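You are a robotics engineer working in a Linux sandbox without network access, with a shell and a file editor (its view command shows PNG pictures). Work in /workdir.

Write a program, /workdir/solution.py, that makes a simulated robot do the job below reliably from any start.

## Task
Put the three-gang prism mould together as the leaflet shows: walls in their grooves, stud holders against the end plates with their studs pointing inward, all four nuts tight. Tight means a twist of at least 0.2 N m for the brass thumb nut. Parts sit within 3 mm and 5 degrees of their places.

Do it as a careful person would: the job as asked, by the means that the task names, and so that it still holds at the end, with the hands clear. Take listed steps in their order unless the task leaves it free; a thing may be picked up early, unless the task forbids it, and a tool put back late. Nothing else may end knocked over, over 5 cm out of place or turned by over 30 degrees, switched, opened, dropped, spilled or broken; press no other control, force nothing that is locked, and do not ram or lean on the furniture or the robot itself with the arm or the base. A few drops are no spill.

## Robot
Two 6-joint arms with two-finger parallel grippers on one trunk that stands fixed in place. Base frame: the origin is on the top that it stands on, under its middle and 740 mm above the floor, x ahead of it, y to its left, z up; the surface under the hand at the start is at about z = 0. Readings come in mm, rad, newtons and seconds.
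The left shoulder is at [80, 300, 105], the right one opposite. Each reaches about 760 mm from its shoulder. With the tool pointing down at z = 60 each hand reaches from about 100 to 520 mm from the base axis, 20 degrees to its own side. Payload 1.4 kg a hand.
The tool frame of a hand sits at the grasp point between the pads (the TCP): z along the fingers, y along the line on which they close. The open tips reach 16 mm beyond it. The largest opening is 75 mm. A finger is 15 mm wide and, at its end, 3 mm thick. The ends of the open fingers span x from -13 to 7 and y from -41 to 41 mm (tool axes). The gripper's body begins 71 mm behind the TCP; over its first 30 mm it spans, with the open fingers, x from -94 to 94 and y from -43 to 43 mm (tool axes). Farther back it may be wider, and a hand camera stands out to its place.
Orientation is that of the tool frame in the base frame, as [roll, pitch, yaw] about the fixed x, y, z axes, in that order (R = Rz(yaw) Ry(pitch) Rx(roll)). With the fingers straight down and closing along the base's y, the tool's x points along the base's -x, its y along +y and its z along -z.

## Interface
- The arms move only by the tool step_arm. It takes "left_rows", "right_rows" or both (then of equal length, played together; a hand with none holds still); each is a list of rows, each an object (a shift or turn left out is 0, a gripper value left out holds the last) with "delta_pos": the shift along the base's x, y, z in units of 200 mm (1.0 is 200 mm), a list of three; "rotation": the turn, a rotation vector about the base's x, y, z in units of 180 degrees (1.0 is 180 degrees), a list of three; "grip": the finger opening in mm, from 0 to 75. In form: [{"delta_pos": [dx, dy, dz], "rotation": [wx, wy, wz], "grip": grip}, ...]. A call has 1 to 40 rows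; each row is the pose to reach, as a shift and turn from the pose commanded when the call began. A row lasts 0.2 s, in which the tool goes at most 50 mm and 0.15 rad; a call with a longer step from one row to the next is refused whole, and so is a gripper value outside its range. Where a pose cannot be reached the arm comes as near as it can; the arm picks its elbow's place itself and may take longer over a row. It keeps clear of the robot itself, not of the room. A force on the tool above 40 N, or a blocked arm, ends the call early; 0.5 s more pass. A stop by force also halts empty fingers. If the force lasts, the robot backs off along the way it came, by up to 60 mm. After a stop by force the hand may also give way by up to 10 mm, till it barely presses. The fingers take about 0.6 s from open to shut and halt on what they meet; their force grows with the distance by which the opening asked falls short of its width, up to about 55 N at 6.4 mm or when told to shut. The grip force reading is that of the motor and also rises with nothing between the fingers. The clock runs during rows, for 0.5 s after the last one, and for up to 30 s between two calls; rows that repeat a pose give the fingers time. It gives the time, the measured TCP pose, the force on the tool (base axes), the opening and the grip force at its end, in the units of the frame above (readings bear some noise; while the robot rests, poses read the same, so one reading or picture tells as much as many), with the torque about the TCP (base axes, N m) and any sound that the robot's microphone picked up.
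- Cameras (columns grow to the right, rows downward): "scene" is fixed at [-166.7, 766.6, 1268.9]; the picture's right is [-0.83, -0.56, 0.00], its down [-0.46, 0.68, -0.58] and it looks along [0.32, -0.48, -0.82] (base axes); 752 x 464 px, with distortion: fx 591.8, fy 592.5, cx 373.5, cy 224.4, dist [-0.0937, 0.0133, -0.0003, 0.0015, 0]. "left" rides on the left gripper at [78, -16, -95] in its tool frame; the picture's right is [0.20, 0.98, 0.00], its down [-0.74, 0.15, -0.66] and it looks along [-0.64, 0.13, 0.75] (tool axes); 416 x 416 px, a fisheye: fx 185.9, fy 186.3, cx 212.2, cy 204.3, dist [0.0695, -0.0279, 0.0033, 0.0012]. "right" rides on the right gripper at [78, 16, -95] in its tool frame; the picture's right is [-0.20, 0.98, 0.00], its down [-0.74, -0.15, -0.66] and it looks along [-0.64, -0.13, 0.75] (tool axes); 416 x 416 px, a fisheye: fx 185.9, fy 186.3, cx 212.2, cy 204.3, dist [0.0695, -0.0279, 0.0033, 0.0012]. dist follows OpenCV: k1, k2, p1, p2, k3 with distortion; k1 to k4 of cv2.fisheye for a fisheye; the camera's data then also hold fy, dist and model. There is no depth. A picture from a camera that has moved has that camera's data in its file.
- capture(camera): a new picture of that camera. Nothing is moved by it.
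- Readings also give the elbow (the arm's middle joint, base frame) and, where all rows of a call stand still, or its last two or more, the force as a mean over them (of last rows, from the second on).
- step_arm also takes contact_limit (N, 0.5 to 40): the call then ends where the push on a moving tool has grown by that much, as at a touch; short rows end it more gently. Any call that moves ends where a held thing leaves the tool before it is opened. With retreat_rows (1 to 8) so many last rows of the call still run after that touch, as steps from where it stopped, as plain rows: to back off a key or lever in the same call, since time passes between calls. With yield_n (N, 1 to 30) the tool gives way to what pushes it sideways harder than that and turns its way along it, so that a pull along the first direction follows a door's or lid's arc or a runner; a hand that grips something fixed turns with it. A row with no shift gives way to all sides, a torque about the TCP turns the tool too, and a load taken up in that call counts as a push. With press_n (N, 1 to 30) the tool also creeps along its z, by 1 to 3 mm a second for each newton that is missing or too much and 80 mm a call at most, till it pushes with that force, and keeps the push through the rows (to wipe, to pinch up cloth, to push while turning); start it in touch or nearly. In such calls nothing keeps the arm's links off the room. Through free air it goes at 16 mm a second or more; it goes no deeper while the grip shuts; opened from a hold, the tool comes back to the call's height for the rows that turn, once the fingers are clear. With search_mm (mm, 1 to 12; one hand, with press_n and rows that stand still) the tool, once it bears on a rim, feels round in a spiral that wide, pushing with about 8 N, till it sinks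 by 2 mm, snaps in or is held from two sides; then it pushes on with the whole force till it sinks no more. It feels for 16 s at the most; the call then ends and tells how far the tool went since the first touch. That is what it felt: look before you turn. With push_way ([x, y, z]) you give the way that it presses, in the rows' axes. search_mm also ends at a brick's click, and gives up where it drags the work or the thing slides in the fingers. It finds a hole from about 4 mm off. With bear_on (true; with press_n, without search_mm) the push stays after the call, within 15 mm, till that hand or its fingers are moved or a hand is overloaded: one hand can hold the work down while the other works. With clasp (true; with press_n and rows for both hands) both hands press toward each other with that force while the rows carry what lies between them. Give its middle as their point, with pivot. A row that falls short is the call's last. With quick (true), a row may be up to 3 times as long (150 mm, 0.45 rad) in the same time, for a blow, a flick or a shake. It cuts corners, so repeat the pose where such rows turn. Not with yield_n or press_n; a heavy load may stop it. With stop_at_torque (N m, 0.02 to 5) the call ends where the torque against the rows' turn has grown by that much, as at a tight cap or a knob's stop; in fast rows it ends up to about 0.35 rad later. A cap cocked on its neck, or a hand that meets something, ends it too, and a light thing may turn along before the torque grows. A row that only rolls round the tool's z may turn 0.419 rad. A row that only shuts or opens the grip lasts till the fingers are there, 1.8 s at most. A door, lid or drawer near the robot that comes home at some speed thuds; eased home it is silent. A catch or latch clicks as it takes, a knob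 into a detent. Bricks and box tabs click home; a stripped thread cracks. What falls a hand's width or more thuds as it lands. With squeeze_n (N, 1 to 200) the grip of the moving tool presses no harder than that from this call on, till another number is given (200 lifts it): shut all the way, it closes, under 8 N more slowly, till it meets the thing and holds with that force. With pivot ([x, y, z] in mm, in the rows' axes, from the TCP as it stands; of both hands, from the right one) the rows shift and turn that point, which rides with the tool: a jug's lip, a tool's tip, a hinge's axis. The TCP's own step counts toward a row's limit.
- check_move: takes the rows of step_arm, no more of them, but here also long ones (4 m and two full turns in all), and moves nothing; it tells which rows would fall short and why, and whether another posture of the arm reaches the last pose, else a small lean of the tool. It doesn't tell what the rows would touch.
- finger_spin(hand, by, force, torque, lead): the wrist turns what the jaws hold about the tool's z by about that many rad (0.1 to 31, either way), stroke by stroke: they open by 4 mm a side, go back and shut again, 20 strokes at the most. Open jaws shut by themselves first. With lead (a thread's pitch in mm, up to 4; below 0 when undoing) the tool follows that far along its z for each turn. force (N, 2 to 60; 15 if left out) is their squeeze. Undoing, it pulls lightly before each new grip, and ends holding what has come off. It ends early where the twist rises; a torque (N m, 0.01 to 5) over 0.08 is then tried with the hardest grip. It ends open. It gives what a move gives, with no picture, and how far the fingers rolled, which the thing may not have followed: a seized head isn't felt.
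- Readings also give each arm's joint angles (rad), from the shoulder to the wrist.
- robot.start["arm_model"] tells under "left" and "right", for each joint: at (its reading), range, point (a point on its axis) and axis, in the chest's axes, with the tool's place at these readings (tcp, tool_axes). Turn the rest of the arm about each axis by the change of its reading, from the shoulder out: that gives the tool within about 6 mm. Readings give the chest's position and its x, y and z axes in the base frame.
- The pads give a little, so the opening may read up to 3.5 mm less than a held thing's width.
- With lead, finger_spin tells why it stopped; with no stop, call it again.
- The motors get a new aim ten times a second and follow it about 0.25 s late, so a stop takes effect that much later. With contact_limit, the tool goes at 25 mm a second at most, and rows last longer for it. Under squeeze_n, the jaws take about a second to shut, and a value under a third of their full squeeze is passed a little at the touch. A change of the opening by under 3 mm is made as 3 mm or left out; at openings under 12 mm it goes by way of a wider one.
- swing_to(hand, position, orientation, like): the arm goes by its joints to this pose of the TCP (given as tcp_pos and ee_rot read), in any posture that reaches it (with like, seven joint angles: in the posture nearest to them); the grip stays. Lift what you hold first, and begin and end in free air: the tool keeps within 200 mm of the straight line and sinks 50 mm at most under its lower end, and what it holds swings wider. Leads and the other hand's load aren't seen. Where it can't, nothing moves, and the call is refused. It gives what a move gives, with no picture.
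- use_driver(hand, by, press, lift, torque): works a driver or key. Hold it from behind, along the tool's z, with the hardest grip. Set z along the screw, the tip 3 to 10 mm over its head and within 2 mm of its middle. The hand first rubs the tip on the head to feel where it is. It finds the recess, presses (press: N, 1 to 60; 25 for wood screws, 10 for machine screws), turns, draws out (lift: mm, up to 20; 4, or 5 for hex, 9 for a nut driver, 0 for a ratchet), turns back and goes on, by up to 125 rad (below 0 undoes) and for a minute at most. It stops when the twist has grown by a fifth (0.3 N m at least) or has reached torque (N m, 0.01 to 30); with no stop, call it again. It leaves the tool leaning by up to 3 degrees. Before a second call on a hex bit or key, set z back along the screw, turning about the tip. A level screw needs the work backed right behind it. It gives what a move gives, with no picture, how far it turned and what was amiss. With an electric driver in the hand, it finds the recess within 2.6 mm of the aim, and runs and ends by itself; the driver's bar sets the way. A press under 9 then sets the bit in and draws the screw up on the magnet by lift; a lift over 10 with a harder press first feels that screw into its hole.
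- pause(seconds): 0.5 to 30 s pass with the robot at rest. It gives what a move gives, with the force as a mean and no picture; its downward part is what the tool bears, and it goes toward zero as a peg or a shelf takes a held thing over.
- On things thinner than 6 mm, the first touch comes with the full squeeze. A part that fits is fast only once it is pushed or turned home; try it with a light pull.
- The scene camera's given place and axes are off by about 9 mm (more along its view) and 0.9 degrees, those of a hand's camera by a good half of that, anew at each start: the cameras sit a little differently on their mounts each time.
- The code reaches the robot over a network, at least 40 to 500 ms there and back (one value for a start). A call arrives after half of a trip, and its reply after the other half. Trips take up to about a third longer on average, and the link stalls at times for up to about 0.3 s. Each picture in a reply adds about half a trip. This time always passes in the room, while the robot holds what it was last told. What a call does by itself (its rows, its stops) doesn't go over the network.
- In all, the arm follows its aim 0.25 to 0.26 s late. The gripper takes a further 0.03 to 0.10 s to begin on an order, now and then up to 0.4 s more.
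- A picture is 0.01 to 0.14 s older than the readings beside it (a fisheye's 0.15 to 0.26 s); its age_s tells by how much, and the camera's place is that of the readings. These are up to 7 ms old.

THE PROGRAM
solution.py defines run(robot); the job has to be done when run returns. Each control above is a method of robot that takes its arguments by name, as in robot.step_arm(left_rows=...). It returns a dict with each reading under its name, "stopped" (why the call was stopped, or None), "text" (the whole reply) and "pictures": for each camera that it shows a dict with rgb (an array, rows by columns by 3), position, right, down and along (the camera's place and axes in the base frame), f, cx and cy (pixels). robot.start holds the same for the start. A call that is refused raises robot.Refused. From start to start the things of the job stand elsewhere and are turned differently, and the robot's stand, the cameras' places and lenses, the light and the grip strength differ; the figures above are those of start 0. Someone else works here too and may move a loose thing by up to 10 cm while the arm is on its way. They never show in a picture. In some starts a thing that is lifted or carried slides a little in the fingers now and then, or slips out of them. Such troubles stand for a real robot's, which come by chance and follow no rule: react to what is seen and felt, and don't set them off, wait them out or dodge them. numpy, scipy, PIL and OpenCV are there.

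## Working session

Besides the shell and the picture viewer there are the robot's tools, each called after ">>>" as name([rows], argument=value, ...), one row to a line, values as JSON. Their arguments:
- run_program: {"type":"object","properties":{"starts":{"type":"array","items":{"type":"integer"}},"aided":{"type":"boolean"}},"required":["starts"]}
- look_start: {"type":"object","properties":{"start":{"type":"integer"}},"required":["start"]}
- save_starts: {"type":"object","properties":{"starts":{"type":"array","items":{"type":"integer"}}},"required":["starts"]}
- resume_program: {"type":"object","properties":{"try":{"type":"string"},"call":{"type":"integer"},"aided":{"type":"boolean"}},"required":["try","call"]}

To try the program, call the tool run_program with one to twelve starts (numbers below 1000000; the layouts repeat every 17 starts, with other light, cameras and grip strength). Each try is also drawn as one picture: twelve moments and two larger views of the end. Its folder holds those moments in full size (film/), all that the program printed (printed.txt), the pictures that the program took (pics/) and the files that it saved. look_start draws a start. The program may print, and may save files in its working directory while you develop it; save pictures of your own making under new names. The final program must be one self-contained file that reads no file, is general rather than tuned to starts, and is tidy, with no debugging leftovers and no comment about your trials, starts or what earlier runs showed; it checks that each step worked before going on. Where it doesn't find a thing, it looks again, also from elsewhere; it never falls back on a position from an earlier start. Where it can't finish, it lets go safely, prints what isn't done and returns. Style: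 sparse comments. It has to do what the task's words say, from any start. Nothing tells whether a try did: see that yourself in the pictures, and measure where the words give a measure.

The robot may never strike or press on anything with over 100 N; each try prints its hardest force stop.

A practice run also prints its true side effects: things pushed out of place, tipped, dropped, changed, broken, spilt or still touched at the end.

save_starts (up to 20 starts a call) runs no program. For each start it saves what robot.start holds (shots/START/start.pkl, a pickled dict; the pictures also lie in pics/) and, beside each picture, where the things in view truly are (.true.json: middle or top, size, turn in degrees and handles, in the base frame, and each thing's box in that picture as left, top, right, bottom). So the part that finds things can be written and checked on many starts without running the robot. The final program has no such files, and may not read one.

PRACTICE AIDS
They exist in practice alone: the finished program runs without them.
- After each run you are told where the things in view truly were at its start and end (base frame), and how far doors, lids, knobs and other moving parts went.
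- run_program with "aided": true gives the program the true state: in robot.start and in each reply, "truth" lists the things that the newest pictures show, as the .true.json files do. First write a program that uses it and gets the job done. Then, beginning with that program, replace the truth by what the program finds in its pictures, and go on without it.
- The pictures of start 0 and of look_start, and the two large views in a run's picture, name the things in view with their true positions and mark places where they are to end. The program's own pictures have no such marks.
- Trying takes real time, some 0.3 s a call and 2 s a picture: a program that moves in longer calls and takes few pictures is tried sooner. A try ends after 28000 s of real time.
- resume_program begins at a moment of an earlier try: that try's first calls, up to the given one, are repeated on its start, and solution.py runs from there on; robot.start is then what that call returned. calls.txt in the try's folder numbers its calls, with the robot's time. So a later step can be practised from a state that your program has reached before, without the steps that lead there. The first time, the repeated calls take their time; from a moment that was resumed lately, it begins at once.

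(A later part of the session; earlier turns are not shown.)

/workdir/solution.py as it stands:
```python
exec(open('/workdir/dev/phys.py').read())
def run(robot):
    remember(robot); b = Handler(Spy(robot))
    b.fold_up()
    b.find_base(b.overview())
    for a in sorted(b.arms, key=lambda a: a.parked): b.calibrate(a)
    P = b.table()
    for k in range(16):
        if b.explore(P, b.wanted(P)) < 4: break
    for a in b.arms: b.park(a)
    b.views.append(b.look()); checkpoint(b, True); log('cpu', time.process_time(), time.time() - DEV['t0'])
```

```bash
cd /workdir; cat runs/025_start0/solution.py; echo ------; cat runs/024_start0/solution.py | head -70; grep -v "reach\|route" runs/025_start0/log.txt | tail -40 | cut -c1-200
```

```text
exec(open('/workdir/dev/phys.py').read())
def holder(b, S):
    L = S @ frame((0, 10, 0))
    a, L2 = bring(b, 'holder', L); checkpoint(b); B = b.insert(a, L2); p = a.part
    g = inv(a.held)
    b.let_go(a, 6); p.seat = L2; p.pose = b.base.pose @ L2
    v = a.look(); show('loose', v); B = b.sight_mould(a, v, B); checkpoint(b)
    a.grip(44, 1)
    T = B @ S @ frame((0, -2, 0)) @ g
    b.reach(a, shifted(T, 38 * Z), tries=2); B = b.sight_mould(a, a.look(), B); T = B @ S @ frame((0, -2, 0)) @ g
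    d = b.reach(a, T, within=1.5); log('pinch at', d[:3]); show('prepinch', a.look())
    a.grip(0, 1); log('PINCH', a.width); show('pinch', a.look())
    a.grip(a.width + 12, 1); b.reach(a, shifted(a.pose(), 40 * Z), tries=1)
    p.seat = S; p.pose = b.base.pose @ S; b.sight_mould(a, a.look(), B); checkpoint(b)
def run(robot):
    b = resume(Handler, robot, '024_start0', 265)
    for S in seats('holder'): holder(b, S)
------
exec(open('/workdir/dev/phys.py').read())
def holder(b, S):
    L = S @ frame((0, 8, 0))
    a, L2 = bring(b, 'holder', L); checkpoint(b); B = b.insert(a, L2); p = a.part
    g = inv(a.held)
    b.let_go(a, 6); p.seat = L2; p.pose = b.base.pose @ L2
    v = a.look(); show('loose', v); B = b.sight_mould(a, v, B); checkpoint(b)
    a.grip(42, 1)
    T = B @ S @ frame((0, -3, 0)) @ g
    b.reach(a, shifted(T, 38 * Z), tries=2); B = b.sight_mould(a, a.look(), B); T = B @ S @ frame((0, -3, 0)) @ g
    d = b.reach(a, T, within=1.5); log('pinch at', d[:3]); show('prepinch', a.look())
    a.grip(0, 1); log('PINCH', a.width); show('pinch', a.look())
    a.grip(a.width + 12, 1); b.reach(a, shifted(a.pose(), 40 * Z), tries=1)
    p.seat = S; p.pose = b.base.pose @ S; b.sight_mould(a, a.look(), B); checkpoint(b)
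def run(robot):
    b = start0(robot)
    for k in ('end', 'wall'):
        for S in seats(k): put(b, k, S)
    for S in seats('holder'): holder(b, S)
[354 586s] closed 7.30 54.90
[356 588s] held [-1.23 -0.05  0.1 ] [-0.1   1.39 -0.  ] 0.95 62.90 at [ 2.96 -0.03 43.69]
[356 588s] CHECKPOINT 356
[358 593s] held [-0.03  0.07  0.32] [ 0.18  0.48 -0.01] 0.94 63.16 at [ 3.29 -0.09 43.99]
[358 593s] mould [1.07 0.67 0.96] [-0.15  0.3  -0.02] 0.85 565.38
[358 593s] OFFSET [-0.28  1.86 58.23] [ 0.29 -0.08  0.28] [-1.8 -2.9 -2.3]
[360 596s] held [-0.15  0.04  0.19] [ 0.22  0.03 -0.07] 0.89 63.05 at [ 3.16 -0.23 44.18]
[360 596s] mould [ 1.28 -1.48  0.13] [ 0.17  0.06 -0.14] 0.83 537.81
[360 596s] OFFSET [ 0.71  1.61 47.26] [0.08 0.39 0.2 ] [-0.2  1.   0.2]
[360 596s]    lag [-5.43 16.42 -7.31  5.17 -5.4  -6.34]
[362 598s] held [-0.17 -0.02  0.27] [ 0.18 -0.19 -0.02] 0.92 62.88 at [ 2.84 -0.4  44.45]
[362 598s] mould [ 0.2  -0.31  0.09] [ 0.14 -0.    0.02] 0.81 535.56
[362 598s] OFFSET [ 0.06  0.02 41.31] [-0.26  0.7  -0.11] [ 1.2  1.3 -0.5]
[362 598s]    lag [-5.43 16.42 -7.31  5.17 -5.4  -6.34]
[364 600s] held [ 0.14  0.21 -0.19] [ 0.14  0.17 -0.08] 0.87 62.95 at [ 3.11 -0.3  44.25]
[364 600s] mould [-0.08 -0.17 -0.19] [0.02 0.06 0.04] 0.82 542.01
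[364 600s] OFFSET [ 0.67  0.13 45.84] [ 0.02  0.15 -0.01] [-1.6 -1.6 -1.4]
[364 600s]    lag [-6.35 13.86  5.09 -3.87 -6.68 -7.69]
[365 609s] force [0.5 0.9 5.1] None
[367 610s] held [ 0.39 -0.46 -0.33] [-0.01  1.65  0.11] 0.59 67.11 at [ 4.77 -0.75 43.81]
[367 610s] mould [-1.44  0.67  0.44] [ 0.05 -0.07 -0.02] 0.81 524.02
[367 610s] OFFSET [-2.84  0.42  0.15] [ 2.24 -0.34  0.34] [0.8 1.  0.7]
[367 610s] RESULT holder 0 0 [-2.84  0.42  0.15] [ 2.24 -0.34  0.34]
[370 613s] mould [-0.76 -2.36  1.18] [ 0.89 -0.21  0.65] 0.78 586.00
[370 613s] CHECKPOINT 370
[374 618s] mould [-0.34  1.14  0.9 ] [ 0.   -0.    0.18] 0.76 690.34
[377 622s] pinch at [ 1.12  0.42 -0.66]
[379 628s] PINCH 21.60
[383 632s] mould [ 1.11  1.62 -1.29] [-0.56  0.15 -0.37] 0.82 670.44
[383 632s] CHECKPOINT 383
[383 632s] PLAN holder 2.05 right [ 309.61 -338.49    8.  ] [ 0.1   0.   -0.99] [ 420.91 -111.64   10.  ] True 0.16
[388 639s] sight holder [-9.49  0.38 -0.75] [ 0.25 -0.15  1.23] 0.81 69.53
[390 641s] sight holder [-0.33 -0.98  0.05] [ 0.1  -0.23 -0.98] 0.78 90.72
[394 645s] sight holder [ 1.81 -0.33 -0.8 ] [0.2  0.24 0.14] 0.94 84.41
[394 645s] before closing [ 3.6  -0.09 -0.84]
[395 647s] closed 7.10 54.10
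[397 648s] held [-0.16 -0.31  0.33] [ 0.28  1.29 -0.09] 0.86 65.65 at [ 2.73 -0.05 47.19]
[397 648s] CHECKPOINT 397
[398 651s] STOPPED stopped in row 4 (right hand): the held thing left the tool; the commanded pose is now the measured one
[398 651s] TEXT stopped in row 4 (right hand): the held thing left the tool; the commanded pose is now the measured one
```

```bash
cd /workdir; cat runs/020_start0/solution.py; echo; for r in 019 018 017; do echo "--- $r"; cat runs/${r}_start0/solution.py | head -40; done
```

```text
exec(open('/workdir/dev/phys.py').read())
def run(robot):
    b = start0(robot)
    for k in ('end', 'bar'):
        for S in seats(k): put(b, k, S)
    a, S = bring(b, 'nut', seats('nut')[0])
    B, d = b.line_up(a, S, 8); checkpoint(b)
    a.press(6, 4); B, d = b.offset(a, S, B)
    for k in range(3):
        o = b.robot.finger_spin(hand=a.name, by=20, force=15, torque=0.4, lead=1.0); a.note(o); log(o['text']); log({k: v for k, v in o.items() if k not in ('text', 'truth', 'pictures') and 'left' not in k and 'right' not in k})
        show('spin', a.look())

--- 019
exec(open('/workdir/dev/phys.py').read())
def run(robot):
    b = resume(Handler, robot, '015_start0', 302); a = b.arms[0]
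    b.parts = [p for p in b.parts if not (p.kind == 'wall' and p.seat is not None and p.seat[1, 3] < 0)]
    S = seats('wall')[3]
    if (inv(b.base.pose) @ a.pose() @ a.held)[0, 0] < 0: S = S @ frame(turn=Z * np.pi)
    d = [0, 0, 40]
    for e in [(0, 0, 0), (1.2, 0, 0), (-1.2, 0, 0), (0, 1.2, 0), (0, -1.2, 0), (0, 0, .7), (1, -1, -.5), (2, 0, 0), (0, 2, 0), (-2, -2, 0)]:
        b.reach(a, shifted(a.pose(), (58 - d[2]) * Z), tries=1)
        B, d = b.line_up(a, S, 40, np.array([e[0], e[1], 0, 0, 0, e[2] * DEG]))
        b.wiggle(a, 1.5)
        B, d = b.offset(a, S, B); log('RESULT', e, d[2] - 40, a.held[:3, 3], rotvec(a.held[:3, :3] @ DOWN) / DEG)
--- 018
exec(open('/workdir/dev/phys.py').read())
def run(robot):
    b = resume(Handler, robot, '015_start0', 302); a = b.arms[0]
    b.parts = [p for p in b.parts if not (p.kind == 'wall' and p.seat is not None and p.seat[1, 3] < 0)]
    S = seats('wall')[3]
    if (inv(b.base.pose) @ a.pose() @ a.held)[0, 0] < 0: S = S @ frame(turn=Z * np.pi)
    for e in [(0, 0, 0), (1.2, 0, 0), (-1.2, 0, 0), (0, 1.2, 0), (0, -1.2, 0), (0, 0, .7), (1, -1, -.5), (2, 0, 0), (0, 2, 0), (-2, -2, 0)]:
        b.reach(a, shifted(a.pose(), 20 * Z), tries=1)
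        B, d = b.line_up(a, S, 40, np.array([e[0], e[1], 0, 0, 0, e[2] * DEG]))
        b.wiggle(a, d[2] - 40 + 9)
        B, d = b.offset(a, S, B); log('RESULT', e, d[2] - 40)
--- 017
exec(open('/workdir/dev/phys.py').read())
def run(robot):
    b = resume(Handler, robot, '015_start0', 302); a = b.arms[0]
    b.reach(a, shifted(a.pose(), 25 * Z), tries=1)
    J = a.chain.jacobian(a.q); up = np.linalg.solve(J, [0, 0, 1, 0, 0, 0]); log('up', up * 1000, a.q)
    s = np.sign(up); s[0] = 1; s[4] = -np.sign(J[:2, 0] @ J[:2, 4]); s[5] = -np.sign(J[5, 0] * J[5, 5])
    aim = a.aim.copy(); rng = np.random.default_rng(0)
    for name, extra, prof in (('fast', 8, [1, 1, .5, 0, 0]), ('slow', 8, [1, 1, .5, .3, .15, .05, 0, 0]), ('wide', 16, [1, 1, .6, .3, .1, 0, 0]), ('short', 10, [1, 1, .3, 0])):
        A = s * (2 * a.drag(a.q) + extra / 1000); R = []; Q = []
        for i in range(8):
            d = np.r_[rng.normal(0, 1.5, 2), 0, 0, 0, rng.normal(0, .005)]; g = aim + np.linalg.solve(J, d)
            a.play([g + A * t for t in prof])
            R.append(gap(a.chain.forward(g), a.chain.forward(a.q)) / [1, 1, 1, DEG, DEG, DEG]); Q.append((g - a.aim_for(a.q)) * 1000)
        log(name, 'mean', np.mean(R, 0), 'std', np.std(R, 0), 'lag', np.mean(Q, 0), np.std(Q, 0))
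    T = a.chain.forward(a.q)
    for i in range(4):
        a.play([g + A * t for t in prof]); T = a.chain.forward(a.q)
        a.play([g - up * z for z in (2, 4, 6, 8, 8)]); log('down', gap(T, a.chain.forward(a.q)) / [1, 1, 1, DEG, DEG, DEG])
```

```bash
cd /workdir; for r in 021 022 023; do echo "--- $r"; cat runs/${r}_start0/solution.py | head -50; done;  grep -v "route" runs/023_start0/log.txt | tail -50 | cut -c1-220
```

```text
--- 021
exec(open('/workdir/dev/phys.py').read())
def run(robot):
    b = resume(Handler, robot, '020_start0', 197); a = b.arms[0]
    S = inv(b.base.pose) @ a.pose() @ a.held; S[:3, 3] = seats('nut')[0][:3, 3]; S = flat_pose(*S[:3, 3], yaw_of(S))
    B, d = b.offset(a, S)
    b.wiggle(a, 1.5, 2.5, 2); B, d = b.offset(a, S, B)
    T = a.pose(); c = T[:3, 3]
    path = a.solve(np.array([turned(T, c, -Z * t) for t in np.linspace(0.1, 1.6, 16)]))[0]
    a.play(path); log(a.q); B, d = b.offset(a, S @ frame(turn=-1.6 * Z))
    a.load = (0.0, np.zeros(3))
    spin_log(b, a, by=6, force=15, torque=0.4, lead=1.0)
    spin_log(b, a, by=20, force=15, torque=0.4, lead=1.0)
    spin_log(b, a, by=20, force=15, torque=0.4, lead=1.0)
--- 022
exec(open('/workdir/dev/phys.py').read())
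def run(robot):
    b = resume(Handler, robot, '020_start0', 197); a = b.arms[0]
    S = inv(b.base.pose) @ a.pose() @ a.held; S[:3, 3] = seats('nut')[0][:3, 3]; S = flat_pose(*S[:3, 3], yaw_of(S))
    B, d = b.offset(a, S)
    b.wiggle(a, 1.5, 2.5, 2); B, d = b.offset(a, S, B)
    a.load = (0.0, np.zeros(3))
    T = a.pose(); nut = T @ a.held; c = nut[:3, 3]
    T0 = frame(c + (0, 0, 17), rot(Z * yaw_of(T @ DOWN)) @ DOWN)
    path = a.solve(np.array([turned(T0, c, -Z * t) for t in np.linspace(0, 3.3, 12)]))[0]
    log(path[0], path[-1])
    lead = np.sign(np.gradient(path, axis=0)) * FRICTION * 0.8
    for k in range(16):
        a.play(np.vstack([path[1:] + lead[1:], path[-1] + lead[-1]]), quick=True)
        lag = (a.aim - a.q) * 1000; tq = a.reply['left_torque']; w = a.width; gf = a.reply['left_grasp_force']; f = a.force
        v = a.look(); m = b.sight_mould(a, v); fit = b.sight_held(a, v)
        log('STROKE', k, lag.round(), tq, f, w, gf, (inv(m) @ a.pose() @ a.held)[:3, 3], a.held[:3, 3], fit.support)
        a.play(np.vstack([a.aim, a.aim, path[-2::-1] - lead[-2::-1]]), 46, quick=True)
        a.play([a.aim] * 4, 0, squeeze_n=20)
--- 023
exec(open('/workdir/dev/phys.py').read())
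def run(robot):
    b = resume(Handler, robot, '020_start0', 197); a = b.arms[0]
    S = inv(b.base.pose) @ a.pose() @ a.held; S[:3, 3] = seats('nut')[0][:3, 3]; S = flat_pose(*S[:3, 3], yaw_of(S))
    B, d = b.offset(a, S)
    b.wiggle(a, 1.5, 2.5, 2); B, d = b.offset(a, S, B)
    a.load = (0.0, np.zeros(3))
    T = a.pose(); nut = T @ a.held; c = nut[:3, 3]
    T0 = frame(c + (0, 0, 17), rot(Z * yaw_of(T[:3, :3] @ DOWN)) @ DOWN)
    path = a.solve(np.array([turned(T0, c, -Z * t) for t in np.linspace(0, 3.3, 12)]))[0]
    log(path[0], path[-1])
    lead = np.sign(np.gradient(path, axis=0)) * FRICTION * 0.8
    for k in range(16):
        a.play(np.vstack([path[1:] + lead[1:], path[-1] + lead[-1]]), quick=True)
        lag = (a.aim - a.q) * 1000; tq = a.reply['left_torque']; w = a.width; gf = a.reply['left_grasp_force']; f = a.force
        v = a.look(); m = b.sight_mould(a, v); fit = b.sight_held(a, v)
        log('STROKE', k, lag.round(), tq, f, w, gf, (inv(m) @ a.pose() @ a.held)[:3, 3], a.held[:3, 3], fit.support)
        a.play(np.vstack([a.aim, a.aim, path[-2::-1] - lead[-2::-1]]), 46, quick=True)
        a.play([a.aim] * 4, 0, squeeze_n=20)
[198 0s] held [-0.87 -0.31 -0.37] [-0.14  0.07 -0.  ] 0.81 42.31 at [ 0.73 -0.3  17.94]
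[198 0s] mould [-0.31  1.19 -1.06] [-0.34  0.47  0.32] 0.84 253.30
[198 0s] OFFSET [ 0.91 -0.03  8.47] [ 0.36 -0.01 -0.32] [-3.1  1.1  0.2]
[199 322s] force [ 0.8 -1.   5.3] None
[201 323s] held [0.31 0.15 0.04] [-0.03  0.3   0.  ] 0.81 42.32 at [ 1.14 -0.14 17.97]
[201 323s] mould [-0.23 -0.32  0.61] [-0.12  0.02 -0.08] 0.83 255.22
[201 323s] OFFSET [0.09 0.79 6.45] [ 0.45  0.72 -0.54] [-0.9  0.1 -0.4]
[201 323s] [0.59 0.32 1.61 1.17 1.58 1.69] [ 0.83  0.38  1.53  1.19  1.58 -1.37]
[204 327s] mould [-0.3  -0.8   0.41] [-0.75  0.23 -0.88] 0.83 347.25
[204 327s] held [-0.69  0.01  0.61] [ 0.02  0.92 -0.  ] 0.78 41.37 at [ 0.74 -0.14 18.56]
[204 327s] STROKE 0 [  5. -10.  16.  -6.  15. -13.] [-0.14, -0.05, 0.08] [ 1.6 -2.5  1.4] 24.40 55.00 [94.95 50.84 65.4 ] [ 0.74 -0.14 18.56] 0.78
[210 338s] mould [-0.42 -0.94  0.47] [-0.7   0.27 -0.83] 0.85 347.68
[210 338s] held [-0.87  0.13 -2.6 ] [-0.04 -0.61  0.  ] 0.84 40.78 at [-0.33  0.01 15.96]
[210 338s] STROKE 1 [  2. -20.  14.  -4.   6. -14.] [-0.13, -0.11, 0.04] [ 2.8 -2.1  0.6] 24.80 16.40 [94.72 50.84 64.6 ] [-0.33  0.01 15.96] 0.84
[216 350s] mould [-0.4  -0.93  0.43] [-0.72  0.23 -0.8 ] 0.84 347.29
[216 350s] held [-0.54 -0.22  0.06] [-0.03  0.46 -0.  ] 0.76 40.80 at [-0.73 -0.21 16.02]
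[216 350s] STROKE 2 [  4. -16.  10.  -2.   3.  -6.] [-0.07, 0.01, 0.05] [ 2.1 -1.7 -0.2] 25.20 16.60 [95.6  50.41 65.  ] [-0.73 -0.21 16.02] 0.76
[222 361s] mould [-0.45 -1.13  0.61] [-0.72  0.21 -0.8 ] 0.83 345.63
[222 361s] held [ 0.4  -0.04  0.45] [ 0.03  0.33 -0.  ] 0.87 42.41 at [-0.25 -0.25 16.48]
[222 361s] STROKE 3 [  4. -15.  11.  -2.   1. -12.] [-0.09, -0.03, 0.06] [ 2.7 -3.3  0.8] 25.40 16.30 [96.26 50.2  65.13] [-0.25 -0.25 16.48] 0.87
[228 372s] mould [-0.23 -1.15  0.44] [-0.7   0.24 -0.84] 0.84 346.35
[228 372s] held [ 0.17 -0.03  0.35] [-0.02  0.11  0.  ] 0.77 40.81 at [-0.05 -0.28 16.83]
[228 372s] STROKE 4 [  3. -11.   3.   6.   3. -12.] [-0.08, 0.03, 0.05] [ 3.8 -1.9  1.7] 25.20 16.80 [95.95 50.42 64.23] [-0.05 -0.28 16.83] 0.77
[234 383s] mould [-0.54 -0.95  0.64] [-0.7   0.27 -0.82] 0.82 347.66
[234 383s] held [ 0.42 -0.04 -0.17] [-0.05  0.18  0.  ] 0.88 40.82 at [ 0.43 -0.3  16.66]
[234 383s] STROKE 5 [  5. -13.   7.   1.   6. -12.] [-0.05, -0.09, 0.04] [ 2.2 -2.3  1.1] 25.00 16.70 [96.45 50.13 64.2 ] [ 0.43 -0.3  16.66] 0.88
[240 394s] mould [-0.1  -0.88  0.62] [-0.68  0.36 -0.83] 0.85 346.89
[240 394s] held [0.31 0.22 0.93] [-0.06  0.59  0.  ] 0.76 41.41 at [ 0.91 -0.06 17.59]
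[240 394s] STROKE 6 [  4. -12.   6.   3.   7. -10.] [0.03, 0.15, 0.08] [ 3.6 -3.2  2. ] 25.00 16.60 [96.26 50.23 63.46] [ 0.91 -0.06 17.59] 0.76
[246 405s] mould [-0.29 -0.87  0.61] [-0.71  0.24 -0.77] 0.84 348.76
[246 405s] held [ 0.05 -0.11  0.33] [-0.07  0.    0.  ] 0.77 42.42 at [ 0.96 -0.15 17.91]
[246 405s] STROKE 7 [  5. -11.   5.   3.   7.  -8.] [0.0, 0.04, 0.07] [ 3.1 -2.8  0.9] 25.20 16.00 [96.74 49.81 63.44] [ 0.96 -0.15 17.91] 0.77
[252 416s] mould [-0.19 -0.74  0.58] [-0.72  0.24 -0.77] 0.84 349.04
[252 416s] held [ 0.69 -0.1  -0.17] [ 0.03  0.31 -0.  ] 0.75 42.42 at [ 1.75 -0.26 17.73]
[252 416s] STROKE 8 [  5. -12.   5.   4.   8.  -8.] [0.07, 0.09, 0.06] [ 3.7 -2.8  0.3] 24.80 16.40 [96.96 49.84 63.09] [ 1.75 -0.26 17.73] 0.75
[258 427s] mould [-0.31 -1.04  0.62] [-0.71  0.3  -0.79] 0.83 348.95
[258 427s] held [ 0.49 -0.22  0.52] [ 0.01  0.75 -0.  ] 0.89 42.43 at [ 2.47 -0.49 18.23]
[258 427s] STROKE 9 [  3. -11.   5.   3.   8.  -7.] [0.0, 0.02, 0.04] [ 2.8 -2.9  1.7] 24.80 15.90 [97.53 49.84 62.98] [ 2.47 -0.49 18.23] 0.89
[264 439s] mould [-0.51 -0.73  0.34] [-0.64  0.28 -0.78] 0.84 348.08
[264 439s] held [-0.14  0.09  0.22] [ 0.02  0.16 -0.  ] 0.91 43.00 at [ 2.38 -0.41 18.44]
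[264 439s] STROKE 10 [  5.  -9.   2.   7.   8. -12.] [-0.04, -0.04, 0.08] [-0.6 -2.4 -0.7] 25.00 16.10 [97.65 49.58 62.77] [ 2.38 -0.41 18.44] 0.91
[270 450s] mould [-0.22 -0.61  0.5 ] [-0.77  0.19 -1.1 ] 0.86 345.15
[270 450s] held [-0.08  0.13  0.77] [-0.03  0.05  0.  ] 0.91 43.00 at [ 2.31 -0.27 19.21]
[270 450s] STROKE 11 [  6. -11.   8.   3.   8. -22.] [0.06, 0.15, 0.22] [ 5.1 -5.7  1.4] 25.20 16.90 [97.79 49.4  62.71] [ 2.31 -0.27 19.21] 0.91
[274 459s] STOPPED stopped in row 7 (left hand): the held thing left the tool; the commanded pose is now the measured one
[274 459s] TEXT stopped in row 7 (left hand): the held thing left the tool; the commanded pose is now the measured one
[276 460s] mould [-0.31 -0.1   0.1 ] [-0.39  0.33 -0.62] 0.79 386.29
[276 460s] held [ 3.39 -1.2   2.96] [ 0.05 -0.23 -0.01] 0.29 43.38 at [ 5.62 -1.48 22.18]
[276 460s] STROKE 12 [ 0.  0.  0. 15. -0. -2.] [-0.05, -0.08, -0.01] [ 0.6  0.9 -0.6] 0.00 2.30 [84.45 37.47 60.26] [ 5.62 -1.48 22.18] 0.29
```

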